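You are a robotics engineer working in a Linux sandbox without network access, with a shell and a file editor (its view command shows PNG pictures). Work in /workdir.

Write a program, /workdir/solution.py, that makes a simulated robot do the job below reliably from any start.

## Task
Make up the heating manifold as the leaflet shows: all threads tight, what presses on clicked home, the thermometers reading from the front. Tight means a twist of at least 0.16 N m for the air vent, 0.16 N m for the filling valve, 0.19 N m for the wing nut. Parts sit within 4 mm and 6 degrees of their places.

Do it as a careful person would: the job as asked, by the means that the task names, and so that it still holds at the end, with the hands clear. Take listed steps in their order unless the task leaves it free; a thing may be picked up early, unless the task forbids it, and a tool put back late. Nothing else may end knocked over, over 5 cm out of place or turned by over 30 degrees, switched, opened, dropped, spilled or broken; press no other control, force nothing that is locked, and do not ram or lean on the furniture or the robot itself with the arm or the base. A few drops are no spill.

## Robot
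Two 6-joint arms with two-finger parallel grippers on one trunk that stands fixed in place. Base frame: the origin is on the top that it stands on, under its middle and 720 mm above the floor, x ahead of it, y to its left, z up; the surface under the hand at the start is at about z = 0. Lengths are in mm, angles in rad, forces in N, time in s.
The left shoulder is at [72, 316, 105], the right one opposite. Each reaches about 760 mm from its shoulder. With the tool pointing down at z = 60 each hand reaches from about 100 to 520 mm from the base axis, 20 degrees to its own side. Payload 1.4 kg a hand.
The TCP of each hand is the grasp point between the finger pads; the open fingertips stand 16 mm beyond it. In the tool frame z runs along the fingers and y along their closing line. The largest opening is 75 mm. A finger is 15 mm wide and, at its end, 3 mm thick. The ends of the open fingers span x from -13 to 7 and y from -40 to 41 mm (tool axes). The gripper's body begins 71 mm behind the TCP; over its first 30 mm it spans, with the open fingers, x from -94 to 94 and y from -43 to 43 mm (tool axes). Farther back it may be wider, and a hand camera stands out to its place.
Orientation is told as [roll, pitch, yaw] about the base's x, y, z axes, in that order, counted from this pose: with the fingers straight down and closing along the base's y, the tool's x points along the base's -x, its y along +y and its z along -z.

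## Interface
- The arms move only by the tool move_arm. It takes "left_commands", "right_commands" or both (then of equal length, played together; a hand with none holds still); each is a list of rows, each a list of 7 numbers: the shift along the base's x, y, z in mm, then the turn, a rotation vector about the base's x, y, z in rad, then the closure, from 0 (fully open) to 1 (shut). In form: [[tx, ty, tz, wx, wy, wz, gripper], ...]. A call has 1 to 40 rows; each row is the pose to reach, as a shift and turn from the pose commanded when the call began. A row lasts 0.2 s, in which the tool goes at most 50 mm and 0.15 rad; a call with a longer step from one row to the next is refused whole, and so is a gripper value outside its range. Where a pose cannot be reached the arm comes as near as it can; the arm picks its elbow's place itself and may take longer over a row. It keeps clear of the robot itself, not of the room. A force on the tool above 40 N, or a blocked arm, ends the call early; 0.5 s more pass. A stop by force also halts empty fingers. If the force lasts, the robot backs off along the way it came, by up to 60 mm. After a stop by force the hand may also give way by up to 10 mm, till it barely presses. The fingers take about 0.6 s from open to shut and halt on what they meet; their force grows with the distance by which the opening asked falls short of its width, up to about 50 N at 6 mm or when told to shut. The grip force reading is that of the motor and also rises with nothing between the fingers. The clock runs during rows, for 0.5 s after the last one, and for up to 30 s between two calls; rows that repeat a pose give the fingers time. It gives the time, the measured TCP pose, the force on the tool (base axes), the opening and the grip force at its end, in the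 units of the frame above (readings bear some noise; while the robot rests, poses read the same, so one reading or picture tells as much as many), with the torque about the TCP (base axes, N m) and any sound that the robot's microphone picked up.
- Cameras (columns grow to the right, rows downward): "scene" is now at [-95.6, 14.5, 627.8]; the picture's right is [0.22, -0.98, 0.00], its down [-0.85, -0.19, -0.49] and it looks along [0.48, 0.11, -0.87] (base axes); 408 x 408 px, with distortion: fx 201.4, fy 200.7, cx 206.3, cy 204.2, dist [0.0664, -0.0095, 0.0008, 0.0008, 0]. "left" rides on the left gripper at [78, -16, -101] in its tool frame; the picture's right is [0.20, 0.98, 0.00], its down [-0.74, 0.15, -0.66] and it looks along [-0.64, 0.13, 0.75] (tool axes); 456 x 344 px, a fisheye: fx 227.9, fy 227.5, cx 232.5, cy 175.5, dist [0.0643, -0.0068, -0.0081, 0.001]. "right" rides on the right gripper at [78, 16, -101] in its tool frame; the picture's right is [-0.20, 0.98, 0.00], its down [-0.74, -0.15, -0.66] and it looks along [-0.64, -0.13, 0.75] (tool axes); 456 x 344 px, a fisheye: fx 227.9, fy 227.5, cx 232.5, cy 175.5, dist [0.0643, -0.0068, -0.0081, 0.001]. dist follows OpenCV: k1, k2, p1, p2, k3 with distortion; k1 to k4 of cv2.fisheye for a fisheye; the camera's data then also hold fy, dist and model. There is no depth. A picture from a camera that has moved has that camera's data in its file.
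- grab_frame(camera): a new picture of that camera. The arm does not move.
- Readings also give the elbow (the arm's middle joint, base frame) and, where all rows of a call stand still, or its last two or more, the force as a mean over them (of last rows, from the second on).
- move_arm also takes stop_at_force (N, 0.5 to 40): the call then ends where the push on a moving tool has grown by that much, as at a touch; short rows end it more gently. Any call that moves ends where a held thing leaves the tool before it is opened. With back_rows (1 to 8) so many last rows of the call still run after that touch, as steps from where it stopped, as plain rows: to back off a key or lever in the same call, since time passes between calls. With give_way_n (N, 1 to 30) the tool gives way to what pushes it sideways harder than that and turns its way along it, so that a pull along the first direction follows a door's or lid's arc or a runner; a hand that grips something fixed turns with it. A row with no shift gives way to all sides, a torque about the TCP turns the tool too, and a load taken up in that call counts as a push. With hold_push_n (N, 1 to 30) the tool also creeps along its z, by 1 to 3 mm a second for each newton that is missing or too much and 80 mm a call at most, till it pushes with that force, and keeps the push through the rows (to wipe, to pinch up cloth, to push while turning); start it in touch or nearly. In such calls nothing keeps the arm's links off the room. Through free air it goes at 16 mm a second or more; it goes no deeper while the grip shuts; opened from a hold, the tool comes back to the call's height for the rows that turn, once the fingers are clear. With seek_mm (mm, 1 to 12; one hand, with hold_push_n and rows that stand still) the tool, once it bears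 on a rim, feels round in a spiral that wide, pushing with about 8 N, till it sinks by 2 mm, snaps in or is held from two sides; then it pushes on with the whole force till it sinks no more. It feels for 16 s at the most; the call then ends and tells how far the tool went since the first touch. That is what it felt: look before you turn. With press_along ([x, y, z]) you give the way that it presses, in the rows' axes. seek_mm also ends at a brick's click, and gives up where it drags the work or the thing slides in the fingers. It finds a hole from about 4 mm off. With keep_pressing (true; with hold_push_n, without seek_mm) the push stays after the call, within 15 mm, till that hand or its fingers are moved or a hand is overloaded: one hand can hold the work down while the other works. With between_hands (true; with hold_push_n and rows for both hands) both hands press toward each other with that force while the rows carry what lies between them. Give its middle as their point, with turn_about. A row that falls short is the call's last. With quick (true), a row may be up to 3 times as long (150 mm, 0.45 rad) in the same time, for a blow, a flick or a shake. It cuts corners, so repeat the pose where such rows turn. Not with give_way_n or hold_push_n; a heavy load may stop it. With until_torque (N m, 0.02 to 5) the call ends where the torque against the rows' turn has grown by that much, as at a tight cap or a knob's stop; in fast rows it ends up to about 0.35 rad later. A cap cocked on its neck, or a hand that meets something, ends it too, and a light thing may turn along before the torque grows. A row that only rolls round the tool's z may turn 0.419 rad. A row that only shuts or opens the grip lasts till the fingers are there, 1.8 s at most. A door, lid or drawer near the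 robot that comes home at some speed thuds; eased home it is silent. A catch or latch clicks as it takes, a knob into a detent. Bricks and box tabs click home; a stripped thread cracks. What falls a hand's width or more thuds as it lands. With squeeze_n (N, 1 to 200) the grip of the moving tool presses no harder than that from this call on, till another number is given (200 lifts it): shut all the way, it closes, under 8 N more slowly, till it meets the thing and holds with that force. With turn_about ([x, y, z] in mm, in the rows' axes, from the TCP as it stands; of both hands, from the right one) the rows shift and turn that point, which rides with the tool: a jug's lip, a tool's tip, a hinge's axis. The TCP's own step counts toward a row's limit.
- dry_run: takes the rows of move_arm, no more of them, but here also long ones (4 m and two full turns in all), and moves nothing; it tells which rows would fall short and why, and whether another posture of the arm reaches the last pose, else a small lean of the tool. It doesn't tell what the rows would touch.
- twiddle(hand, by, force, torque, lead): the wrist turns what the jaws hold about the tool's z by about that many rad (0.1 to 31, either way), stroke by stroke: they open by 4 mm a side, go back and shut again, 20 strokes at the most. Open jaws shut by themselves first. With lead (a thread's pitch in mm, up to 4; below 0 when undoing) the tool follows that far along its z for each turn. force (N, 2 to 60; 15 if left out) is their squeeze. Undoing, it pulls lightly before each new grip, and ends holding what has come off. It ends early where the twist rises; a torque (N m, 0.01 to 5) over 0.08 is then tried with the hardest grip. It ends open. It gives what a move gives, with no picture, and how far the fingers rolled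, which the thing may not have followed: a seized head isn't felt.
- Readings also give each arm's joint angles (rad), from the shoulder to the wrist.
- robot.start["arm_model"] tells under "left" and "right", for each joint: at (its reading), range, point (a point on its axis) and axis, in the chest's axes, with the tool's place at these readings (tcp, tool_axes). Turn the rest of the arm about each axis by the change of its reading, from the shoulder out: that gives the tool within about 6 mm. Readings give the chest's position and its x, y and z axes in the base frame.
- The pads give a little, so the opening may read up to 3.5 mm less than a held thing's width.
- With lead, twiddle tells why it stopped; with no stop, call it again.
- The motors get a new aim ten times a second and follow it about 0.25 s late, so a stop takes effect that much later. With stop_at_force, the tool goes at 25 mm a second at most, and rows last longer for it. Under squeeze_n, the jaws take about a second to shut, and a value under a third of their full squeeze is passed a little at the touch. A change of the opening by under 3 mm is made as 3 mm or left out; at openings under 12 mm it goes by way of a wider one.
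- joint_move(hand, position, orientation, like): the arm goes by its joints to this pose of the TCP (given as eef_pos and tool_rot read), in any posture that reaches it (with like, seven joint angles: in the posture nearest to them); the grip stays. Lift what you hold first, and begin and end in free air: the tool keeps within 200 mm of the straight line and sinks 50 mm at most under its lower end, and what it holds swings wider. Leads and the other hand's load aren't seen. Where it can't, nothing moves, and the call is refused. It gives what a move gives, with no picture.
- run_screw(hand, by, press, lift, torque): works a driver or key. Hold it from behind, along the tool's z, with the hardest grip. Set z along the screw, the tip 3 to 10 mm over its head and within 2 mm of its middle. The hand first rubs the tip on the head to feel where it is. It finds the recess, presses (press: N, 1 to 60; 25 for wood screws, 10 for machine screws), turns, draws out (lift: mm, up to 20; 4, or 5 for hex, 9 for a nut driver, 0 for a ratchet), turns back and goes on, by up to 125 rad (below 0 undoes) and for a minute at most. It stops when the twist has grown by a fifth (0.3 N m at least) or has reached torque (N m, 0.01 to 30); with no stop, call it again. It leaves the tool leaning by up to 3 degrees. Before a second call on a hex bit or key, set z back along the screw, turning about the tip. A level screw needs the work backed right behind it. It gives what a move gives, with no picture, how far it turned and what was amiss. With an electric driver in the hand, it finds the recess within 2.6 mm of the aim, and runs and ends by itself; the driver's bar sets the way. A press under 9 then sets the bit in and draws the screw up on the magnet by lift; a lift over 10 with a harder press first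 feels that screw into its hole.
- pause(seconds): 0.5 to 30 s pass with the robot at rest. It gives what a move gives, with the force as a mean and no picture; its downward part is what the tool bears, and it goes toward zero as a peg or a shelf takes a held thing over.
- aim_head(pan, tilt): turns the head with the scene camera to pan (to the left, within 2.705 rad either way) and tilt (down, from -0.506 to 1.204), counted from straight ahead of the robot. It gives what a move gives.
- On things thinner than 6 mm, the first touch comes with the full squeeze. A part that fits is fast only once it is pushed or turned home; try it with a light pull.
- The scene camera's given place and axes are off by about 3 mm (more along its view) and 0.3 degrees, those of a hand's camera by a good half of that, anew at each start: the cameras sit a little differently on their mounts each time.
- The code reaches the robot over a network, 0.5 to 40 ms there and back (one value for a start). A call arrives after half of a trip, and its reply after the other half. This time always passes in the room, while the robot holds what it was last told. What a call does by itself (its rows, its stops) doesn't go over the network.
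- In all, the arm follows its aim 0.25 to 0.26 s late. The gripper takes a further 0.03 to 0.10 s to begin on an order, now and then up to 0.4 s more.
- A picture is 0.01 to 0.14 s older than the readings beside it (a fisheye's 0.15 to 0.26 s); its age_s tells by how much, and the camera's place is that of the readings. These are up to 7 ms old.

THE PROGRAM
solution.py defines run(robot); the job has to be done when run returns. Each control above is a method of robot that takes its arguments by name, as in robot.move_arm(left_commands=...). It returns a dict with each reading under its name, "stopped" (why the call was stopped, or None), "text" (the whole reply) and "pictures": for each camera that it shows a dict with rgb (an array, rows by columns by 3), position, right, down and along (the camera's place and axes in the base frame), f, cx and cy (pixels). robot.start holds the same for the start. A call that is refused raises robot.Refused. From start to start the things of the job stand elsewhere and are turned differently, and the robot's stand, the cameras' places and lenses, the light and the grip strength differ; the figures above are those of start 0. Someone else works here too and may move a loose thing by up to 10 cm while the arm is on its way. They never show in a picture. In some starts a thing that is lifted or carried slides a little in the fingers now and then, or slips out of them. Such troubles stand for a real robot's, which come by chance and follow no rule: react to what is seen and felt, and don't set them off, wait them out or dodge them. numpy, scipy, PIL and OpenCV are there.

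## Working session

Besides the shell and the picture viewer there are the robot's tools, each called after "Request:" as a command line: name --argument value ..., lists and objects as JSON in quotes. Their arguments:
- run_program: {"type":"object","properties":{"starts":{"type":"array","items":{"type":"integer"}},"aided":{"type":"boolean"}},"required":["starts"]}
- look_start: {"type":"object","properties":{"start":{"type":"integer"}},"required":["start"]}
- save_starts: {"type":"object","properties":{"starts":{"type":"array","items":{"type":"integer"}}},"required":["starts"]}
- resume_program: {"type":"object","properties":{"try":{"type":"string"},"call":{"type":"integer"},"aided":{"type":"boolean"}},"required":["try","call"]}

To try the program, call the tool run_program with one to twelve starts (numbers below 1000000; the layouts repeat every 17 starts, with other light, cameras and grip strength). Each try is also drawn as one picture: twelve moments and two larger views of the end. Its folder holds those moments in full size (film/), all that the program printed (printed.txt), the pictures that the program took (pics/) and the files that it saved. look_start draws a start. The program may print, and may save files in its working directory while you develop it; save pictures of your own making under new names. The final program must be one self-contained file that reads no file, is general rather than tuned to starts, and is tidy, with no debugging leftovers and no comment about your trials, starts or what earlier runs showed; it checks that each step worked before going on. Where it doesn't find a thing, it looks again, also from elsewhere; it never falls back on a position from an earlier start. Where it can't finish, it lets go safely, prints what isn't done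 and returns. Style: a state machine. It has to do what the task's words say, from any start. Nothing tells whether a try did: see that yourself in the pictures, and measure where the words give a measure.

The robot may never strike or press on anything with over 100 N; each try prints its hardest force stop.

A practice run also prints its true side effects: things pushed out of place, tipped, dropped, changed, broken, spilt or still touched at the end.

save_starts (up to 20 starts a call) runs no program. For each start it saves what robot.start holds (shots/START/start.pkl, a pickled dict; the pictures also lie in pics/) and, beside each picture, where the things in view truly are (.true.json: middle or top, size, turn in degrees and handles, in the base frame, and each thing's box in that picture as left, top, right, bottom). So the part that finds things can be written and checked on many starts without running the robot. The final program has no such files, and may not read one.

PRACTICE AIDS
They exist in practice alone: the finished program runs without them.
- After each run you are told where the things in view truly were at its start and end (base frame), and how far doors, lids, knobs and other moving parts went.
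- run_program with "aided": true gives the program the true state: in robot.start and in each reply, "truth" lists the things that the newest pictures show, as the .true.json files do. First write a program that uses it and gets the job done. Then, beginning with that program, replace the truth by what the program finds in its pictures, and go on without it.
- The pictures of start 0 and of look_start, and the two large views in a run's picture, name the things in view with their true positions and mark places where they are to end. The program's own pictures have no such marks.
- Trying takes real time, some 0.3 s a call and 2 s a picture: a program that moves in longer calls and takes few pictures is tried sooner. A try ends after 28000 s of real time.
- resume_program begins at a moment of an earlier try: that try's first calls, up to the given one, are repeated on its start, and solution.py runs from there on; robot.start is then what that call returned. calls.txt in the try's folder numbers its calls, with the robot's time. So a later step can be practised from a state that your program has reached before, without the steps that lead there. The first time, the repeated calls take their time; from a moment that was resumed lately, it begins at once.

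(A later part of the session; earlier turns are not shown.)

```bash
cd /workdir && cat src/j_hands.py
```

```text
# ------------------------------------------------------------------------------------- handling parts

PAD = np.array([0.0, 0.0, 8.0])
GRASP_SLACK = np.array([1.8, 1.8, 2, 0.06, 0.06, 0.05])
WIDE_SPANS, NARROW_SPANS = (14, 9, 6, 4, 2.5, 2), (6, 4, 2.5, 2)


def dial_upright(part, picture, T):
    """The pose T of a part; that of a thermometer is turned to suit its dial, if the picture shows that clearly."""
    if not part.kind.dial:
        return T
    turned, clarity = dial_heading(picture, T)
    log('   dial', clarity, 'turn', difference(turned, T)[5])
    return turned if clarity > (0.3 if length(difference(turned, T)) < 0.12 else 0.45) else T


class Handling(Bench):
    """Taking parts up and setting them down, guided by the hand's camera."""

    def remeasure(self, part, picture, spans, reaches=()):
        """Fits a part anew, in any of its forms, where it is thought to lie or within one of these reaches of that.

        Says whether it is there, or may be, being hidden.
        """
        kind, bodies = part.kind, self.room.bodies(part)
        others = picture.hand + in_camera(picture, bodies)

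        def quality(found):
            return found.fit.support * colour_share(picture, found.kind, found.fit.pose, others)[0] * (found.fit.count > 14)

        def within(reach):
            return lambda p: np.linalg.norm((p - part.middle)[:, :2], axis=1) < reach

        def credit(found):
            return (quality(found) + 0.2 * math.log1p(found.fit.count) - 0.03 * self.room.afloat(found)
                    + 0.08 * (found.kind is kind))

        def fitted(form, T):
            return Sweep(picture, None).measure(form, T, others, spans)

        hidden = colour_share(picture, kind, inverse(picture.pose) @ part.pose, others)[1] < 0.45
        best = first = max((fitted(kind, part.pose @ turn) for turn in kind.mix_ups[:1 if hidden else None]), key=quality)
        forms = kind.forms if (part.upset or kind.round) and self.room.afloat(part) < 15 else [kind]
        doubtful = 1.0 if part.upset else 0.7 if len(forms) + len(kind.rests) > 2 else 0.3
        for reach, enough in zip(reaches, (doubtful, 0.3)):
            if quality(best) < enough and not hidden:
                sweep, floor = Sweep(picture, bodies), self.room.floor(part.middle)
                here = shift(*part.middle[:2], floor) @ spin(EZ, heading(part.pose[:3, 0]))
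                rivals = [max([best if form is best.kind else fitted(form, here)]
                              + sweep.parts(form, within(reach), bodies, 3, floor, 2 + reach / 50),
                              key=lambda f: quality(f) * math.sqrt(f.fit.count) * (1.15 if f is first else 1)) for form in forms]
                best = max((f for f in rivals if f.kind is best.kind or quality(f) > 0.55), key=credit)
                log('   forms', [(f.kind.name, round(quality(f), 2), round(self.room.afloat(f), 1)) for f in rivals]) if len(forms) > 1 else 0  # dev
        log('   remeasure', kind.name, 'q', quality(best), 'first', quality(first), 'hidden', hidden, 'n', best.fit.count, 'moved', difference(best.pose, part.pose))
        if quality(best) < 0.3:
            return hidden
        kind = part.kind = best.kind
        part.shape, part.picture, part.merit = kind.shape, None, max(part.merit, quality(best))
        flipped = len(kind.turns) > 1 and best.rest is kind.rests[0] and best.pose[:3, 0] @ part.pose[:3, 0] < 0
        part.pose = dial_upright(part, picture, best.pose @ spin(EZ, pi * flipped))
        if not kind.round and part.rest is not kind.rests[0]:
            level = part.settled(part.middle + EZ)
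            part.pose = shift(*(part.middle - apply(level, kind.middle))) @ level
        return True

    def locate(self, part, picture):
        """Measures a part and its loose neighbours in a picture from close by; says whether it may be there."""
        for other in self.room.loose():
            if other is not part and length(other.middle - part.middle) < 110:
                self.remeasure(other, picture, (9, 6, 4, 2.5, 2))
        return self.remeasure(part, picture, WIDE_SPANS, (35, 140) if part.place is None else ())

    def forget(self, part, near):
        """Gives up a part that is not where it was thought to be; it is to be sought near this point."""
        self.room.parts.remove(part)
        self.trail = near
        if part.place is not None:
            part.place.part, part.place = None, None

    def lose(self, arm):
        """Looks below the hand for the load that has slipped out of it."""
        part, arm.load = arm.load, None
        arm.back_off(25, part.kind.widths[0] + 22)
        self.find_again(arm, part, arm.tool()[:3, 3])

    def find_again(self, arm, part, near):
        """Looks how a part has come to lie that has left the fingers near this point."""
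        self.forget(part, near * (1, 1, 0))
        self.take_in(arm.look(), [part.kind.proper])
        log('   LOST', part.kind.name, self.trail, [(p.kind.name, p.middle.round(), round(p.merit, 2)) for p in self.room.loose(part.kind.proper)])

    def take_hold(self, move):
        """Closes the fingers on the move's part. If its looks keep changing with the view, it is taken as planned."""
        arm, part, kind = move.arm, move.part, move.part.kind
        grasps, width = kind.grasps[kind.family == kind.family[move.number]], kind.widths[move.number]
        expected, planned = part.pose, part.pose @ kind.grasps[move.number]

        def nearest_grasp():
            grip = min(grasps, key=lambda G: length((part.pose @ G - planned)[:3, :3]))
            if kind.round or part.rest is kind.rests[0]:
                return grip
            tips = apply(part.pose @ grip, hand_balls(arm.hand, round(width))[:, :3])[:, 2].min() - self.room.floor(part.middle)
            return grip @ shift(z=np.clip(tips + 1.2, 0, 5.5))

        def surprising(limit):
            return length(difference(part.pose @ nearest_grasp(), planned) / np.repeat([16, 0.3], 3)) > limit

        self.hover(arm, planned, HOVER, move.opening)
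        if not (self.locate(part, arm.look()) or self.room.doubted(part) or part.place and part.place.threaded):
            self.room.phantoms.append(part)
            self.forget(part, part.middle)
            raise Trouble(f'the {kind.name} is not where it was')
        if part.kind is not kind:
            raise Trouble(f'what was taken for the {kind.name} is the {part.kind.name}')
        if surprising(1):
            part.surprises, step = part.surprises + 1, (part.middle - apply(expected, kind.middle)) * (1, 1, 0)
            if part.surprises % 4 or length(step) > 8:
                raise Trouble(f'the {kind.name} lies otherwise than thought')
            part.pose = shift(*step) @ expected
        planned = part.pose @ nearest_grasp()
        arm.approach(planned, PAD, GRASP_SLACK, 7)
        self.remeasure(part, arm.look(), NARROW_SPANS)
        if surprising(2):
            part.failures.append((arm.hand, planned))
            arm.rise(HOVER)
            raise Trouble(f'the {kind.name} lies otherwise than it seemed from above')
        grip = nearest_grasp()
        goal = part.pose @ grip
        arm.steer(goal, PAD, GRASP_SLACK)
        above = arm.lower(apply(goal, PAD)[2], PAD)
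        off = difference(inverse(arm.tool()) @ goal, np.eye(4))
        if above > 6:
            log('  blocked', kind.name, 'above', above, 'F', arm.push)
            part.failures.append((arm.hand, goal))
            self.planner.barred.append((arm, arm.joints(goal)))
            arm.rise(HOVER - min(above, 25))
            raise Trouble(f'the hand does not get down to the {kind.name}')
        arm.grip(0)
        log('  grip', kind.name, 'above', above, 'off', off, 'width', arm.width, 'of', width, 'loose', kind.loose[move.number], 'F', arm.push)
        if not (4 if kind.loose[move.number] else width - 6) < arm.width < width + 4:
            part.failures.append((arm.hand, goal))
            empty = arm.width < 4
            arm.grip(move.opening)
            arm.rise(HOVER)
            if empty and part.merit < 0.35 or len(part.failures) > 3:
                self.room.phantoms.append(part)
                self.forget(part, part.middle)
            raise Trouble(f'the fingers did not close on the {kind.name} as they should')
        gripped = kind.gripped[move.number]
        grip = grip if gripped == move.number else kind.grasps[gripped]
        arm.firm = not kind.loose[gripped] and arm.width > kind.widths[gripped] - 6
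        arm.load, arm.held = part, shift(off[0], 0, off[2]) @ spin(EY, off[4]) @ inverse(grip)
        part.pose, part.picture, part.views, part.surprises = arm.tool() @ arm.held, None, [], 0

    def measure_hold(self, arm, picture, doubting=False, askew=False):
        """Measures how a firmly held load sits in the fingers; unless it is on its seat, it may have slid far.

        One that was taken askew may not have turned all the way to the fingers.
        """
        if arm.width < 3:
            raise Slipped(f'the {arm.load.kind.name} has slipped out of the fingers')
        if not arm.firm:
            return
        kind, to_camera = arm.load.kind, inverse(arm.mount)
        others = picture.hand + in_camera(picture, self.room.bodies())

        def fitted(T, give, spans):
            lever = apply(to_camera, PAD) - T[:3, 3]
            spread = [5, 4, 5, 0.2, 0.15, 0.04] if askew else [give, 0.5, give, 0.012, give / 35, 0.012]
            prior = information(spread, to_camera[:3, :3], lever)
            twist = np.r_[0, 0, 0, T[:3, 2]] * 0.1 * (kind.joint == 'screw' and not kind.round)
            return fit_edges(picture, kind.shape, T, np.linalg.inv(np.linalg.inv(prior) + np.outer(twist, twist)), others, spans=spans)

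        fit = first = fitted(to_camera @ arm.held, 1.5, WIDE_SPANS if askew else (10, 7, 4, 2.5, 2))
        if doubting or fit.support < 0.65 and arm.load.place is None:
            slides = [shift(x, 0, z) @ shift(*PAD) @ spin(EY, turn) @ shift(*-PAD)
                      for turn in (0, -0.3, 0.3) for x in (0, -8, 8) for z in (-6, 0, 7, 14)]
            fits = sorted((fitted(to_camera @ slide @ arm.held, 6, (14, 9, 5)) for slide in slides), key=lambda f: -f.count)
            fits = [fit] + [fitted(f.pose, 3, (7, 4, 2.5, 2)) for f in fits[:6]]
            fit = max(fits, key=lambda f: f.count * (1.5 - 0.3 * doubting if f is first else 1) * (f.support > 0.45 or f is first))
        log('   hold', kind.name, 'sup', fit.support, 'first', first.support, 'n', fit.count, 'moved', difference(arm.mount @ fit.pose, arm.held), 'w', arm.width)
        if fit.support > 0.42:
            arm.held = arm.mount @ inverse(picture.pose) @ dial_upright(arm.load, picture, picture.pose @ fit.pose)

    def carry(self, arm, targets, final, height):
        """Takes the load to this height over the best of the targets, and gives the number of that."""
        for _ in range(4):
            k, _ = self.planner.placing(arm, arm.load, targets, inverse(arm.held), arm.width, final, 60)
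            if k is None:
                break
            try:
                self.hover(arm, targets[k] @ inverse(arm.held), height)
                return k
            except NoWay:
                continue
        raise NoWay(f'there is no room to set the {arm.load.kind.name} down')

    @staticmethod
    def let_go(arm, T):
        """Opens the fingers on a part that rests at T, and leaves it."""
        arm.load.pose, arm.load = T, None
        arm.grip(arm.width + 16)
        arm.rise(HOVER)

    def let_down(self, arm):
        """Empties the hand where it is: a load that is in the air is first lowered onto whatever is below it."""
        if arm.load is not None and arm.load.place is None:
            arm.anchor()
            path = column(arm, arm.tool(), np.arange(0, -300, -6))
            free = (self.room.clearance(arm, path, arm.width, load=load_points(arm), tips=3.0) > 0) & (leeway(path) > 0)
            arm.follow(path[:np.cumprod(free).sum()], step=14.0)
        if arm.load is not None or arm.adrift:
            arm.load = None
            arm.back_off(HOVER, arm.width + 16)

    @staticmethod
    def landed(arm, poses):
        """These poses of the load, lowered till it meets the bench, or till the hand all but does."""
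        balls = hand_balls(arm.hand, round(arm.width + 12))
        heights = apply(poses @ inverse(arm.held), balls[:, :3])[..., 2] - balls[:, 3]
        lowest = np.minimum(apply(poses, arm.load.shape.corners)[..., 2].min(1), heights[:, balls[:, 2] > -2].min(1) + 1)
        lowest -= np.clip(lowest + 4 - heights[:, balls[:, 3] > 0].min(1), 0, 5)
        return np.array([shift(z=-z) @ T for z, T in zip(lowest, poses)])

    def lay_down(self, arm, stops):
        """Sets the load down on the bench in one of these poses, or near one."""
        part, random = arm.load, self.planner.random
        slack = np.array([4, 4, 2, 0.03, 0.03, min(0.1, 8 / part.kind.size.max())])
        stops = self.landed(arm, stops)
        try:
            k = self.carry(arm, stops, False, 30)
        except NoWay:
            steps = random.uniform(-1, 1, (60, 6)) * (12, 12, 0, 0, 0, 0.15)
            stops = np.array([nudged(stops[random.integers(len(stops))], step) for step in steps])
            stops = stops[self.planner.margins(part, stops) > 4]
            k = self.carry(arm, stops, False, 30)
        part.stays.append(stops[k])
        self.measure_hold(arm, arm.look())
        stop, point = self.landed(arm, stops[k:k + 1])[0], apply(arm.held, part.kind.middle)
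        goal = stop @ inverse(arm.held)
        arm.approach(goal, point, slack, 8)
        miss = arm.steer(goal, point, slack)
        above = arm.lower(apply(goal, point)[2] - 2, point)
        log('  set down', part.kind.name, 'miss', miss, 'above', above, 'F', arm.push, 'lean', angle_between(stop[:3, 2], EZ))
        part.pose, part.failures = arm.tool() @ arm.held, []
        self.let_go(arm, part.settled(part.middle + EZ))
        if part.kind is part.kind.proper:
            self.locate(part, arm.look())
        else:
            self.find_again(arm, part, apply(stop, part.kind.middle))
```

```bash
cd /workdir && sed -n 292,312p runs/023_start96/log.txt | cut -c1-220; echo ...; sed -n 548,600p runs/023_start96/log.txt | cut -c1-220; grep -n -A16 "def distance" src/b_shape.py
```

```text
 830 528   grip wing nut above 1.47 off [0.7 0.3 1.4|-0.008 -0.008 -0.002] width 0 of 46 loose True F 0.34
 833 530 TROUBLE the fingers did not close on the wing nut as they should
 833 530 STATE recover
 833 530 STATE clear
 833 530 STATE choose
 833 530 PLAN right wing nut [242 -644 9.04] merit 0.397 right cost 29.687191 final False tilt 0.333
 833 530 STATE pick
 844 534    remeasure actuator q 0 first 0 hidden False n 2.02 moved [3.1 -1.6 0.0|-0.000 0.000 0.034]
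 844 534    remeasure wing nut q 0 first 0 hidden True n 0 moved [-30.0 16.1 0.3|-0.001 -0.003 0.023]
 846 536    remeasure wing nut q 0 first 0 hidden True n 2.44 moved [-0.5 -8.2 0.1|-0.001 0.000 0.007]
 851 539   grip wing nut above 1.07 off [-0.0 0.5 1.1|-0.004 0.000 -0.002] width 0 of 46 loose True F -0.04
 855 541 TROUBLE the fingers did not close on the wing nut as they should
 855 541 STATE recover
 855 541 STATE clear
 855 541 STATE choose
 855 541 NO PLAN right wing nut [array([ 693.588, -529.475,    9.045])]
 855 541 STATE search
 861 545 STATE choose
 861 545 PLAN left wing nut [689 -527 9.04] merit 0.657 right cost 32.714897 final False tilt 0.853
 861 545 STATE pick
 869 549    remeasure actuator q 0.486 first 0.486 hidden False n 96.7 moved [-0.3 2.1 0.8|-0.005 0.003 -0.009]
...
1606 1041 STATE choose
1606 1041 checkpoint 1041
1606 1041 NO PLAN right wing nut []
1606 1041 STATE search
1771 1152 STATE choose
1771 1152 PLAN right wing nut [311 -632 8.46] merit 0.136 right cost 25.423748 final False tilt 0.074
1771 1152 STATE pick
1786 1159    remeasure actuator q 0 first 0 hidden False n 4.52 moved [0.9 -1.3 0.1|-0.000 0.000 0.026]
1786 1159    remeasure wing nut q 0.508 first 0.508 hidden False n 55.9 moved [-4.2 7.2 -0.2|-0.237 -0.562 0.135]
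1786 1159 TROUBLE the wing nut lies otherwise than thought
1786 1159 STATE recover
1786 1159 STATE clear
1786 1159 STATE choose
1786 1159 PLAN right wing nut [310 -627 8.9] merit 0.508 right cost 27.345787 final False tilt 0.15
1786 1159 STATE pick
1793 1163    remeasure actuator q 0 first 0 hidden False n 1.47 moved [2.6 -1.8 0.0|-0.000 0.000 0.022]
1793 1163    remeasure wing nut q 0.512 first 0.512 hidden False n 52.8 moved [0.0 -0.3 -0.2|-0.072 -0.415 -0.229]
1797 1165    remeasure wing nut q 0.477 first 0.477 hidden False n 51.1 moved [-1.3 0.3 0.5|-0.043 -0.446 -0.131]
1804 1168   blocked wing nut above 13.7 F 6.87
1806 1169 TROUBLE the hand does not get down to the wing nut
1806 1169 STATE recover
1806 1169 STATE clear
1806 1169 STATE choose
1806 1169 CLEAR actuator [356 -441 22.9] 4.1897583
1806 1169 PLAN right wing nut [356 -441 22.9] merit 0.925 right cost 4.1897583 final False tilt 0.002
1806 1169 STATE pick
1812 1173    remeasure actuator q 0.81 first 0.81 hidden False n 137 moved [0.5 -1.7 0.1|0.003 -0.012 -0.025]
1815 1175    remeasure actuator q 0.842 first 0.842 hidden False n 174 moved [0.7 0.2 -1.4|0.004 -0.004 0.020]
1820 1178   grip actuator above -0.068 off [-0.1 -1.2 -0.1|-0.005 -0.018 0.013] width 38.3 of 40 loose False F 0.09
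1822 1180    hold actuator sup 0.948 first 0.948 n 132 moved [0.144 -0.199 -0.108 -0.003 0.001 -0] w 38.3
1822 1180 STATE set_down
1825 1184    hold actuator sup 0.974 first 0.974 n 136 moved [0.3 0.2 -0.1|-0.004 0.005 -0.000] w 38.3
1831 1187   set down actuator miss [-0.7 -1.4 0.0|-0.003 -0.003 0.000] above 1.18 F -0.21 lean 0
1834 1190    remeasure actuator q 0.856 first 0.856 hidden False n 129 moved [-1.5 -1.4 -3.0|0.002 -0.016 0.062]
1834 1190 STATE clear
1834 1190 STATE choose
1834 1190 CLEAR actuator [378 -500 21.5] 4.162305
1834 1190 PLAN right wing nut [378 -500 21.5] merit 0.925 right cost 4.162305 final False tilt 0.016
1834 1190 STATE pick
1839 1194    remeasure actuator q 0.747 first 0.747 hidden False n 127 moved [-0.9 -1.6 -0.5|0.002 -0.001 -0.047]
1842 1196    remeasure actuator q 0.806 first 0.806 hidden False n 162 moved [-0.0 -0.6 -0.3|-0.001 0.003 0.029]
1846 1199   grip actuator above -0.633 off [-1.2 -1.4 -0.6|-0.011 -0.003 -0.004] width 38.9 of 40 loose False F -0.27
1849 1201    hold actuator sup 0.893 first 0.893 n 127 moved [0.8 -0.2 -0.3|-0.003 0.008 0.000] w 38.9
1849 1201 STATE set_down
1852 1205    hold actuator sup 0.96 first 0.96 n 136 moved [0.113 0.167 0.012 -0.006 0.002 0] w 38.9
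1855 1207   set down actuator miss [0.4 -2.5 0.0|-0.008 -0.005 -0.006] above 0.252 F -0.74 lean 0
1859 1210    remeasure actuator q 0.869 first 0.869 hidden False n 139 moved [0.0 -0.6 -2.9|0.003 -0.012 0.013]
1859 1210 STATE clear
1859 1210 STATE choose
1859 1210 CLEAR actuator [328 -498 21.6] 4.1731887
1859 1210 PLAN right wing nut [328 -498 21.6] merit 0.925 right cost 4.1731887 final False tilt 0.012
1859 1210 STATE pick
1863 1214    remeasure actuator q 0.811 first 0.811 hidden False n 133 moved [-0.5 -0.9 -0.9|0.002 -0.004 0.038]
124:    def distance(self, points, reach=30.0):
125-        """Signed distance of each point from the shape, near enough, and at most reach."""
126-        out = np.full(len(points), reach)
127-        near = np.nonzero(np.all((points > self.low - reach) & (points < self.high + reach), 1))[0]
128-        if len(near):
129-            p = points[near]
130-            square = (p * p).sum(1)[:, None] - 2 * p @ self.centre.T + (self.centre ** 2).sum(1)
131-            point, solid = np.nonzero(square < (self.radius + reach) ** 2)
132-            d = (np.einsum('pfk,pk->pf', self.normal[solid], p[point]) - self.offset[solid]).max(1)
133-            np.minimum.at(out, near[point], d)
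134-        return out
135-
136-
```

```bash
cd /workdir && cat src/h_plan.py
```

```text
# ------------------------------------------------------------------------------------------- planning

HOVER = 45.0
REGRASP_COST = 4.0
BENCH_HALF = 530.0


class Move:
    """One pick and place: the arm, the part, the number of the grasp and the opening before it.

    stops are the poses in which the part may be set down on the bench; they are None if it goes to its place.
    """

    def __init__(self, arm, part, number, opening, stops, cost):
        self.arm, self.part, self.number, self.opening, self.stops, self.cost = arm, part, number, opening, stops, cost


def load_points(arm):
    return None if arm.load is None else apply(arm.held, arm.load.kind.hull)


def column(arm, T, heights):
    """The postures with the tool at these heights above T."""
    return arm.near_joints(np.array([shift(z=h) @ T for h in heights]))


def posture_cost(arm, T):
    """How awkward it is to work with the tool at T; infinite where the arm can't."""
    q = arm.joints(T)
    room = leeway(q)
    return np.where(room > 0.04, 1.5 * ramp(-room, -0.2, -0.04) ** 2 + ramp(-q[..., 2], -0.85, -0.4) ** 2
                    + 2 * (1 + T[..., 2, 2]), np.inf)


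def bench_cost(kind, T, numbers=slice(None)):
    """For grasps of a part that rests at T: how near the hand comes to the bench, and how lopsided it holds.

    A nut that lies on its barrel may have rolled onto one wing; only upright fingers then meet both wings.
    """
    tools, widths, loose = T @ kind.grasps[numbers], kind.widths[numbers], kind.loose[numbers]
    cost = np.full(len(tools), np.inf)
    suited = np.where(loose, abs(T[2, 2] - kind.rests[-1][2, 2]) < 0.5, np.abs(tools[:, 2, 1]) < (0.55 if kind.round else 0.2))
    index = np.nonzero(suited & (tools[:, 2, 2] < -0.4))[0]
    for width in np.unique(widths[index]):
        some = index[widths[index] == width]
        balls = hand_balls('right', round(min(width + 16, OPEN)))
        height = apply(tools[some], balls[:, :3])[..., 2] - balls[:, 3]
        tips, body = height[:, balls[:, 2] > -12].min(1), height[:, balls[:, 2] <= -12].min(1)
        fits = (tips > (0.5 if kind.round else -1.5)) & (body > 2.5)
        cost[some] = np.where(fits, 2 * ramp(-body, -14, -2.5) ** 2 + ramp(-tips, -3, 0), np.inf)
    rolls = not kind.round and abs(T[2, 2]) < 0.2
    awkward = (4 + 3 * rolls if len(kind.rests) > 1 else 8) + np.maximum(widths - kind.widths[0], 0) / 25
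    cost += np.where(loose, awkward, 6 * rolls * ramp(tools[:, 2, 2], -0.92, -0.72))
    return cost + 8 * tools[:, 2, 1] ** 2


def view_cost(T):
    """How poorly the camera tells where a part lies between the fingers, when it looks along the bench."""
    return 2 * ramp(-T[..., 2, :3] @ unit(CAMERA * (1, 0, 1)), -0.55, -0.2) ** 2


def failure_cost(part, arm, tools):
    """How often the arm has failed to get hold of the part with its tool turned much like each of these."""
    return sum((3.0 * (np.linalg.norm(tools[:, :3, :3] - tool[:3, :3], axis=(1, 2)) < 0.5)
                for hand, tool in part.failures if hand == arm.hand), np.zeros(len(tools)))


def mount_cost(arm, kind, T):
    """Adds to posture_cost: pressing and turning need the wrist above the work, and turning needs it wound back."""
    cost = posture_cost(arm, T) + 1.5 * ramp(-arm.joints(T)[..., 2], -0.95, -0.5) ** 2
    if kind.joint != 'lay':
        wrist = TOOL * T[..., :2, 2] + (kind.joint == 'press') * TOOL_OFFSET * T[..., :2, 0]
        cost = cost + (np.linalg.norm(wrist, axis=-1) / 55) ** 4
    if kind.joint == 'screw':
        cost = cost + 0.4 * (SIDE[arm.hand] * arm.joints(T)[..., 5] - LOWEST[5])
    return cost


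class Planner:
    """Chooses grasps, places to set a part down on the way, and paths."""

    def __init__(self, room):
        self.room, self.barred = room, []
        self.random = np.random.default_rng(1)
        self.views = self.random.uniform([-1.5, -0.6, 0.6, 0.0, 0.8, -1.9], [1.7, 1.1, 2.3, 1.45, 2.34, 1.9], (24000, 6))

    def route(self, arm, goal, opening, beyond=()):
        """A clear path to the posture goal, or None. The robot's guard has to pass it, and the postures beyond it."""
        start, load = arm.q, load_points(arm)
        ends = self.room.clearance(arm, np.array([start, goal]), opening, load=load)
        if ends[1] < 0 or leeway(goal) < 0.02:
            return None
        swing = np.array([550, 550, 450, 300, 250, 130]) + (0 if load is None else np.abs(load).max())
        marks = np.array([0 * CAMERA, CAMERA])

        def clear(a, b, most, slope):
            """Near either end the gap may be small; it has to grow with the level distance from there."""
            q = np.linspace(a, b, int(np.abs(b - a) @ swing / 22) + 3)
            spots = apply(arm.tool(np.r_[[start, goal], q]), marks)[..., :2]
            away = np.linalg.norm(spots[2:, None] - spots[:2], axis=3).max(2)
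            need = np.minimum((np.minimum(ends, 3 + most / 4) - 2 + slope * away).min(1), most)
            return all((self.room.clearance(arm, q[k::4], opening, load=load, most=most + 1) > need[k::4]).all()
                       for k in (2, 0, 1, 3))

        def lifted(q, height, upright):
            return column(arm, arm.tool(q), [height])[0] if upright else arm.raised(q, [height])[0]

        def trials(count):
            yield []
            for level, upright in itertools.product((110, 150, 200, 260), (False, True)):
                up = [lifted(q, max(20.0, level - arm.tool(q)[2, 3]), upright) for q in (start, goal)]
                yield from ([up[1]], [up[0]], up)
            for k in range(count):
                up = [lifted(q, self.random.uniform(20, 160), k % 2) for q in (start, goal)]
                via = (up[0] + up[1]) / 2 + self.random.normal(0, 1, 6) * (0.35, 0.2, 0.3, 0.3, 0.3, 0.5)
                yield [up[0], via, up[1]]

        refusals = 0
        for most, slope, count in ((30, 0.3, 8), (16, 0.2, 40), (8, 0.06, 40)):
            for vias in trials(count):
                path = [start, *(np.clip(q, LOWEST + 0.05, HIGHEST - 0.05) for q in vias), goal]
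                if all(clear(a, b, most, slope) for a, b in zip(path, path[1:])):
                    if arm.would_pass(path[1:] + list(beyond)):
                        return path[1:]
                    refusals += 1
                    if refusals > 6:
                        return None
        return None

    def room_cost(self, arm, T, opening, part, width, present):
        """How tight it is for the hand to come down to T, close to this width on the part and go up again.

        It is infinite where the hand would touch anything; present says whether the part is in the open fingers' way.
        """
        q = arm.raised(arm.joints(T), (0, 15, 30, HOVER))
        if any(other is arm and np.abs(posture - q[0]).max() < 0.2 for other, posture in self.barred):
            return np.inf
        gap = self.room.clearance(arm, q, opening, None if present else part, tips=6.0).min()
        if gap < 1 or leeway(q).min() < 0.02 or self.room.clearance(arm, q[:2], width, part, tips=6.0).min() < 0.5:
            return np.inf
        return 3 * ramp(-gap, -7, -1) ** 2 + 12 * (present and self.guarded(arm, q[0], opening))

    def guarded(self, arm, q, opening):
        """Whether the hand is so near to the robot itself in this posture that its guard would object."""
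        (T, centres), balls = arm.tool(q[None], links=True), hand_balls(arm.hand, round(opening))
        gap = (self.room.robot_gap(arm, apply(T, balls[:, :3]), centres) - balls[:, 3]).min()
        return gap < 55 and not arm.would_reach(arm.raised(q, [-4])[0], opening)

    def best_tool(self, arm, tools, cost, part, width, spares, present=False, most=10):
        """Of these tool poses, each with a cost so far, the one that is best with the room it finds.

        Gives its whole cost, its number and the best opening; that is width and one of the spares, the first if it can.
        """
        best = np.inf, None, None
        for k in np.argsort(cost)[:most]:
            for rank, opening in enumerate(np.minimum(width + np.array(spares), OPEN)):
                if cost[k] + 0.4 * rank < best[0]:
                    total = cost[k] + 0.4 * rank + self.room_cost(arm, tools[k], opening, part, width, present)
                    best = (total, k, opening) if total < best[0] else best
        return best

    def placing(self, arm, part, targets, grip, width, final, most=24):
        """Of the poses in which the part may be set down with this grasp, the number of the best and its cost."""
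        tools = targets @ grip
        cost = mount_cost(arm, part.kind, tools) if final else posture_cost(arm, tools) + 8 * tools[:, 2, 1] ** 2
        cost, k, _ = self.best_tool(arm, tools, cost, part, width, [12], most=most)
        return k, cost

    def margins(self, part, poses):
        """How much room there is to spare around the part in each of these poses on the bench."""
        room = self.room
        hull = apply(poses, part.kind.hull[:16 + int(part.kind.size.max() / 7)])
        hull[..., 2] = np.minimum(hull[..., 2], 14)
        gaps = [room.gap(hull.reshape(-1, 3), part, 50.0, bench=False).reshape(hull.shape[:2]), room.from_bars(hull) - 30,
                BENCH_HALF - np.abs(hull[..., 1] - room.plate.pose[1, 3]), hull[..., 0] - 20]
        gaps += [np.linalg.norm(hull[..., :2] - foot[:2], axis=2) - 105 for foot in (*map(arm_base, SIDE), 0 * EX)]
        return np.min(gaps, (0, 2), initial=50)

    def stations(self, part, rests):
        """Free places on the bench for the part in each of these ways to rest, with a cost for each."""
        kind, room, bulky = part.kind, self.room, part.kind.size.max() > 300
        spots = np.array([(x, y, 0.0) for x in range(130, 531, 25) for y in range(-675, 676, 25)])
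        reach = np.min([np.linalg.norm(spots[:, :2] - arm_base(hand)[:2], axis=1) for hand in SIDE], 0)
        gap = np.minimum(room.gap(spots + 20 * EZ, part, 110.0, bench=False), room.from_bars(spots) - 25)
        gap -= kind.size[:2].min() / 2
        keep = (reach > (150 if bulky else 190)) & (reach < 440) & (gap > (7 if bulky else 22)) & room.on_bench(spots)
        spots, poses, costs = spots[keep][np.argsort(-gap[keep])], [], []
        for rest in rests:
            chosen = []
            for yaw in [0] if kind.alike and rest is kind.rests[0] else np.arange(0, 2 * pi, pi / (12 if bulky else 6)):
                T = np.array([shift(*spot) @ spin(EZ, yaw) @ rest for spot in spots]).reshape(-1, 4, 4)
                gap, first = self.margins(part, T), len(chosen)
                for k in np.argsort(-gap, kind='stable'):
                    if gap[k] > 7 and all(length((T[k] - other)[:2, 3]) > 45 for other, _ in chosen[first:]):
                        chosen.append((T[k], 1.5 * ramp(-gap[k], -50, -14) ** 2 + 3 * ramp(-gap[k], -14, -7)))
            poses.append(np.array([T for T, _ in chosen]).reshape(-1, 4, 4))
            costs += [cost + length((T - part.pose)[:2, 3]) / 600
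                      + 3.0 * sum(length((T - stay)[:3, 2:] * (40, 1)) < 30 for stay in part.stays) for T, cost in chosen]
        return poses, np.array(costs)

    def visit_costs(self, kind, poses, families=slice(None)):
        """For each arm, pose (all resting alike) and family of grasps: the cost, were nothing in the way."""
        costs = np.full((len(self.room.arms), len(poses), kind.family.max() + 1), np.inf, np.float32)
        base = bench_cost(kind, poses[0])
        usable = np.nonzero((base < np.inf) & np.isin(kind.family, np.arange(costs.shape[2])[families]))[0]
        for a, arm in enumerate(self.room.arms):
            for some in batches(usable, 1 + 20000 // len(poses)):
                cost = posture_cost(arm, poses[:, None] @ kind.grasps[some]) + base[some]
                for k, family in enumerate(kind.family[some]):
                    costs[a, :, family] = np.minimum(costs[a, :, family], cost[:, k])
        return costs

    def rule_out(self, part, visits):
        """Makes the costs of those loose grasps infinite for which the part's neighbours leave no room."""
        kind = part.kind
        widths = (kind.widths * kind.loose)[kind.first]
        for (arm, costs), width in itertools.product(zip(self.room.arms, visits), np.unique(widths)[1:]):
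            some = np.nonzero((widths == width) & (costs < np.inf))[0]
            q = arm.joints(part.pose @ kind.grasps[kind.first[some]])
            costs[some[self.room.clearance(arm, q, min(width + 14, OPEN), part, tips=6.0, most=2) < 1]] = np.inf

    @staticmethod
    def cheapest_way(kind, poses, visits, tolls, mounts, least):
        """The cost and the steps (arm, place, family) from place 0 to the goal (place -1), with least to two stops.

        A part may be stood up leaning a little, that is with the tool placed as for a steeper family.
        """
        steeper = [kind.family[kind.gripped[kind.first]]]
        for _ in kind.leaning_costs[1:]:
            steeper.append(kind.steeper[steeper[-1]])
        steeper, lying = np.array(steeper), poses[:, 2, 2] < 0.7
        extra = np.where(np.outer(lying, kind.leaning_costs), np.inf, kind.leaning_costs)
        drops, values = visits[..., steeper[0]], []
        onward = [mounts[:, steeper[0]] + np.float32(3 * REGRASP_COST * kind.loose[kind.first])]
        for families, cost in zip(steeper[1:], np.float32(extra.T[1:])):
            drops = np.minimum(drops, visits[..., families] + cost[:, None])
        for _ in range(2):
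            values.append(np.float32((visits + onward[-1][:, None]).min((0, 2)) + tolls))
            onward.append((drops + values[-1][:, None]).min(1))
        totals = [(visits[:, 0] + cost).min() if stops >= least else np.inf for stops, cost in enumerate(onward)]
        steps, place = [], 0
        for stops in range(int(np.argmin(totals)), -1, -1):
            a, family = np.unravel_index(np.argmin(visits[:, place] + onward[stops]), mounts.shape)
            steps.append((a, place, family))
            place = int(np.argmin(drops[a, :, family] + values[stops - 1])) if stops else -1
            lean = np.argmin(visits[a, place, steeper[:, family]] + extra[place]) if stops else 0
            steps.append((a, place, steeper[lean, family]))
        return min(totals), steps

    def plan(self, part, goal, least=0):
        """The next move that takes a part toward its goal, with at least so many stops, or tips a fallen one."""
        kind = part.kind
        if kind is kind.proper:
            return self.first_move(part, goal @ kind.turns, least)
        (poses,), costs = self.stations(part, [kind.outcome])
        poses = poses[np.argsort(costs)[:max(40, len(costs) // 2)], None]
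        for tip in kind.tips * (len(poses) > 0):
            goals = (poses @ tip @ kind.turns).reshape(-1, 4, 4)
            move = self.first_move(part, goals, 0)
            if move is not None:
                move.stops = goals if move.stops is None else move.stops
                return move
        return None

    def first_move(self, part, goals, least):
        """The first move on the part's cheapest way to one of the goals, or None.

        The way is first sought as if nothing stood about; then the room at each of its steps is checked.
        The longer the search goes on, the more it favours the steps that it has checked.
        """
        kind, arms = part.kind, self.room.arms
        poses, tolls, loose = part.pose[None], np.array([np.inf]), kind.loose[kind.first]
        mounts = np.full((len(arms), len(loose)), np.inf, np.float32)
        mounts[:, ~loose] = [mount_cost(arm, kind, goals[:, None] @ kind.grasps[kind.first[~loose]]).min(0) for arm in arms]
        visits, checked, widened = self.visit_costs(kind, poses), {}, False
        for attempt in range(700):
            doubt = np.full(visits.shape, 0.25 + attempt / 100, np.float32)
            for step in checked:
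                if step[1] >= 0:
                    doubt[step] = 0
            total, steps = self.cheapest_way(kind, poses, visits + doubt, tolls, mounts, least)
            if total > REGRASP_COST + 2 and not widened:
                stations, costs = self.stations(part, kind.rests)
                self.rule_out(part, visits[:, 0])
                start = np.where(loose, visits[:, 0].min(0), 0)
                useful = start <= min(np.sort(start[loose])[:60].max(initial=0), 99)
                visits = np.concatenate([visits] + [self.visit_costs(kind, T, useful) for T in stations if len(T)], 1)
                poses, tolls, widened = np.concatenate([poses] + stations), np.r_[tolls, costs + REGRASP_COST], True
                continue
            if total == np.inf:
                break
            unchecked = [step for step in steps if step not in checked]
            if not unchecked:
                (a, _, _), (_, place, family) = steps[:2]
                number, opening = checked[steps[0]]
                stops = poses[place] @ kind.grasps[kind.family == family] @ inverse(kind.grasps[kind.gripped[number]])
                return Move(arms[a], part, number, opening, None if place < 0 else stops, total)
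            a, place, family = step = unchecked[0]
            members, width = np.nonzero(kind.family == family)[0], kind.widths[kind.first[family]]
            if place < 0:
                checked[step], mounts[a, family] = self.placing(arms[a], part, goals, kind.grasps[members[0]], width,
                                                                kind is kind.proper)
                continue
            tools = poses[place] @ kind.grasps[members]
            cost = posture_cost(arms[a], tools) + bench_cost(kind, poses[place], members)
            if place == 0:
                cost = cost + view_cost(tools) + failure_cost(part, arms[a], tools)
            part.pose = poses[place]
            visits[a, place, family], k, opening = self.best_tool(arms[a], tools, cost, part, width, [22, 14], True)
            part.pose = poses[0]
            checked[step] = None if k is None else (members[k], opening)
        return None

    def viewpoints(self, arm, picture, points):
        """Postures in free air, and for each how well its camera would see each of the points (0 to 1)."""
        T = arm.tool(self.views)
        camera = T @ arm.mount
        keep = (T[:, 2, 3] > 135) & (T[:, 2, 2] < -0.55) & (camera[:, 2, 3] > 190) & (camera[:, 2, 3] < 330)
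        sweep, sight = Sweep(picture, []), []
        sweep.open = cv2.erode(sweep.open.astype(np.uint8), np.ones((11, 11), np.uint8), borderValue=0) > 0
        for some in batches(camera[keep], 200):
            p = apply(inverse(some), points).astype(np.float32)
            distance = np.linalg.norm(p, axis=2)
            steep = (some[:, 2, 3, None] - points[:, 2]) / distance
            sight.append(np.float32(sweep.shows(picture.pixels(p)) * ramp(-distance, -440, -310) * ramp(steep, 0.45, 0.65)))
        return self.views[keep], np.concatenate(sight)
```

```bash
cd /workdir && sed -n 1,30p runs/023_start96/log.txt | cut -c1-200; sed -n 280,292p runs/023_start96/log.txt | cut -c1-200; cat dev/sh.py; cat dev/pv.py; ls runs/023_start96 | head -20
```

```text
   0   0 STATE survey
 281 155 missing []
 281 155 missing []
 281 155 missing []
 281 155 missing []
 281 155 SURVEYED bar(204,62)0.68 bar(252,-357)0.43 unit(572,178)0.89 clamp(518,-398)0.99 clamp(398,-613)0.87 actua(265,-626)0.88 actua(133,-213)0.86 actua(705,-434)0.78 actua(382,-372)0.68 therm(511,
 281 155 SKIP ()
 281 155 STATE clear
 281 155 CLEAR actuator [383 -372 20.3] 8.436528
 281 155 STATE pick
 321 161    forms [('actuator', np.float64(0.65), np.float64(2.6)), ('actuator upside down', np.float64(0.15), np.float64(0.3))]
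 321 161    remeasure actuator q 0.645 first 0.645 hidden False n 120 moved [-1.2 -3.0 -2.7|0.004 0.000 -0.025]
 324 163    remeasure actuator q 0.525 first 0.525 hidden False n 111 moved [0.5 0.4 -0.1|-0.001 -0.000 0.017]
 328 166   grip actuator above 0.801 off [-0.7 -1.4 1.8|0.006 0.001 0.008] width 38.6 of 40 loose False F -0.05
 331 168    hold actuator sup 0.809 first 0.809 n 108 moved [0.9 0.2 -0.6|-0.002 -0.002 -0.001] w 38.6
 331 168 STATE set_down
 339 173    hold actuator sup 0.732 first 0.732 n 97 moved [0.5 0.0 0.1|-0.003 0.008 -0.004] w 38.6
 344 175   set down actuator miss [0.3 -1.9 0.0|0.005 0.005 0.000] above -0.014 F 0.05 lean 0.131
 347 178    remeasure actuator q 0.925 first 0.925 hidden False n 115 moved [1.5 5.7 -1.6|-0.001 0.001 -0.058]
 347 178 STATE clear
 347 178 CLEAR red thermometer [511 67.6 13.1] 5.8632503
 347 178 STATE pick
 360 185    remeasure blue thermometer q 0.822 first 0.822 hidden False n 121 moved [4.4 0.4 2.6|0.003 0.002 0.007]
 360 185    dial 0.628 turn 0.14
 360 185    remeasure flow meter q 0.967 first 0.967 hidden False n 22.2 moved [2.2 1.6 0.4|0.001 -0.000 -0.001]
 360 185    remeasure red thermometer q 0.799 first 0.799 hidden False n 125 moved [1.3 1.7 3.1|0.001 -0.002 0.002]
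 360 185    dial 0.591 turn -0.157
 363 187    remeasure red thermometer q 0.865 first 0.865 hidden False n 129 moved [-1.4 -1.6 -1.2|0.004 -0.001 0.009]
 363 187    dial 0.614 turn 0
 366 189   grip red thermometer above 0.233 off [1.5 0.5 0.6|-0.065 0.011 0.015] width 39.9 of 40 loose False F 0.01
 800 512    remeasure wing nut q 0 first 0 hidden True n 0.608 moved [-30.1 17.8 0.3|0.003 -0.001 0.044]
 803 514    remeasure wing nut q 0 first 0 hidden True n 1.65 moved [0.5 -4.2 0.0|-0.006 -0.001 -0.036]
 808 517   grip wing nut above -1.06 off [-1.5 0.7 -1.7|-0.014 -0.005 -0.004] width 0 of 46 loose True F 0.1
 812 519 TROUBLE the fingers did not close on the wing nut as they should
 812 519 STATE recover
 812 519 STATE clear
 812 519 STATE choose
 812 519 PLAN right wing nut [242 -644 9.04] merit 0.397 right cost 29.594376 final False tilt 0.17
 812 519 STATE pick
 822 523    remeasure actuator q 0 first 0 hidden False n 0.621 moved [-0.029 0.101 0.014 0 -0 0.015]
 822 523    remeasure wing nut q 0 first 0 hidden True n 1.65 moved [-6.1 -4.1 0.2|0.010 0.003 0.028]
 825 525    remeasure wing nut q 0 first 0 hidden True n 0 moved [-0 0 0 -0 0 -0]
 830 528   grip wing nut above 1.47 off [0.7 0.3 1.4|-0.008 -0.008 -0.002] width 0 of 46 loose True F 0.34
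"""python3 dev/sh.py RUN ST n1 n2 ... : logged hand pictures with the model drawn in (suffix r = raw)"""
from pv import *
r,st=sys.argv[1],int(sys.argv[2]);P={p['n']:p for p in pics(r,st)};ims=[];lab=[]
S=float(os.environ.get('S',1))
for a in sys.argv[3:]:
    p=P[int(a.rstrip('r'))]
    im=up(picture(p).rgb.astype(np.uint8),S)[::-1,::-1] if a.endswith('r') else shown(p,s=S)
    ims.append(im);lab.append(a)
sheet(ims,int(os.environ.get('C',3)),labels=lab)
"""helpers to read a run's logged pictures"""
from tk import *
ASKED=[];FORMS={f.name:f for k in KINDS.values() for f in k.forms}
def records(f):
    f=open(f,'rb');out=[]
    while True:
        try: out.append(pickle.load(f))
        except Exception: return out
def rundir(r,st): return f'/workdir/v/f{st}' if r=='f' else f'/workdir/runs/{int(r):03d}_start{st}'
def pics(r,st): return records(rundir(r,st)+'/pics.pkl')
def calls(r,st): return records(rundir(r,st)+'/calls.pkl')
def picture(rec):
    d=dict(rec['data']);d['rgb']=cv2.imdecode(d['rgb'],1)[...,::-1];p=Picture(d);p.pose=rec['pose'];p.hand=[(hand_shape(round(rec['width'])),inverse(rec['mount']))];return p
PLATE=Shape(plate_solids(),4)
def bodies_of(state,parts=True):
    B=[Body(PLATE,state['plate']),Body(LEAFLET,state['leaflet'])]
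    for n,T,m,place,held in state['parts'] if parts else []:
        if not held: b=Body(FORMS[n].shape,T,FORMS[n],m);b.place=place;B.append(b)
    return B
def shown(rec,state=None,s=1,crop=None):
    p=picture(rec);items=in_camera(p,bodies_of(state or rec['state']))
    if rec['load']: items=[(FORMS[rec['load']].shape,inverse(rec['mount'])@rec['held'])]+items
    return overlay(p,items,s,crop,others=p.hand,allv=True)
def job_at(rec,state=None,st=0):
    """a Job in the state logged with this picture, and the picture"""
    L=state or rec['state'];s0=pickle.load(open(f'/workdir/shots/{st%17}/start.pkl','rb'));b=Job(type('R',(),dict(start=s0,Refused=KeyError)));room=b.room
    room.plate=Body(b.plate,L['plate']);room.leaflet=Body(LEAFLET,L['leaflet']);room.parts=[]
    for a,e in zip(b.arms,L['arms']): a.error,a.mount,a.sense,a.q=e;a.would_pass=lambda p:True;a.would_reach=lambda q,o:ASKED.append(q) is None
    arm=next(a for a in b.arms if a.hand==rec['hand']);arm.width=rec['width']
    for n,T,m,pl,h in L['parts']:
        p=Body(FORMS[n].shape,T,FORMS[n],m);room.parts.append(p);b.calibrated=b.surveyed=True
        if pl: p.place=next(x for x in b.places if x.label==pl);p.place.part=p;p.place.done=pl!=L['place']
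        if h: arm.load,arm.held=p,rec['held']
    b.place=next((x for x in b.places if x.label==L['place']),None)
    pic=picture(rec);pic.arm=arm;pic.q=rec['q'];pic.opening=rec['width'];return b,arm,pic
def from_checkpoint(r,st,n):
    import io,zlib
    class U(pickle.Unpickler):
        def find_class(s,m,n): return globals()[n] if n in globals() and m!='builtins' and not m.startswith('numpy') else super().find_class(m,n)
        def persistent_load(s,i):
            t,v=i
            return globals()[v] if t=='g' else FORMS[v] if t=='k' else FORMS[v].shape if t=='s' else None
    b,n=U(io.BytesIO(zlib.decompress(open(rundir(r,st)+'/ck_%04d.bin'%n,'rb').read()))).load();b.planner=Planner(b.room)
    b.surveyed=True
    for p in b.room.parts: p.upset=getattr(p,'upset',False)
    for a in b.arms: a.would_pass=lambda p:True;a.would_reach=lambda q,o:ASKED.append(q) is None
    return b
calls.pkl
calls.txt
ck_0280.bin
ck_0381.bin
ck_0409.bin
ck_0438.bin
ck_0462.bin
ck_0496.bin
ck_1041.bin
ck_1463.bin
ck_1496.bin
ck_1557.bin
ck_1621.bin
ck_1682.bin
ck_2075.bin
ck_2187.bin
ck_2241.bin
ck_2279.bin
ck_2339.bin
ck_2573.bin
```

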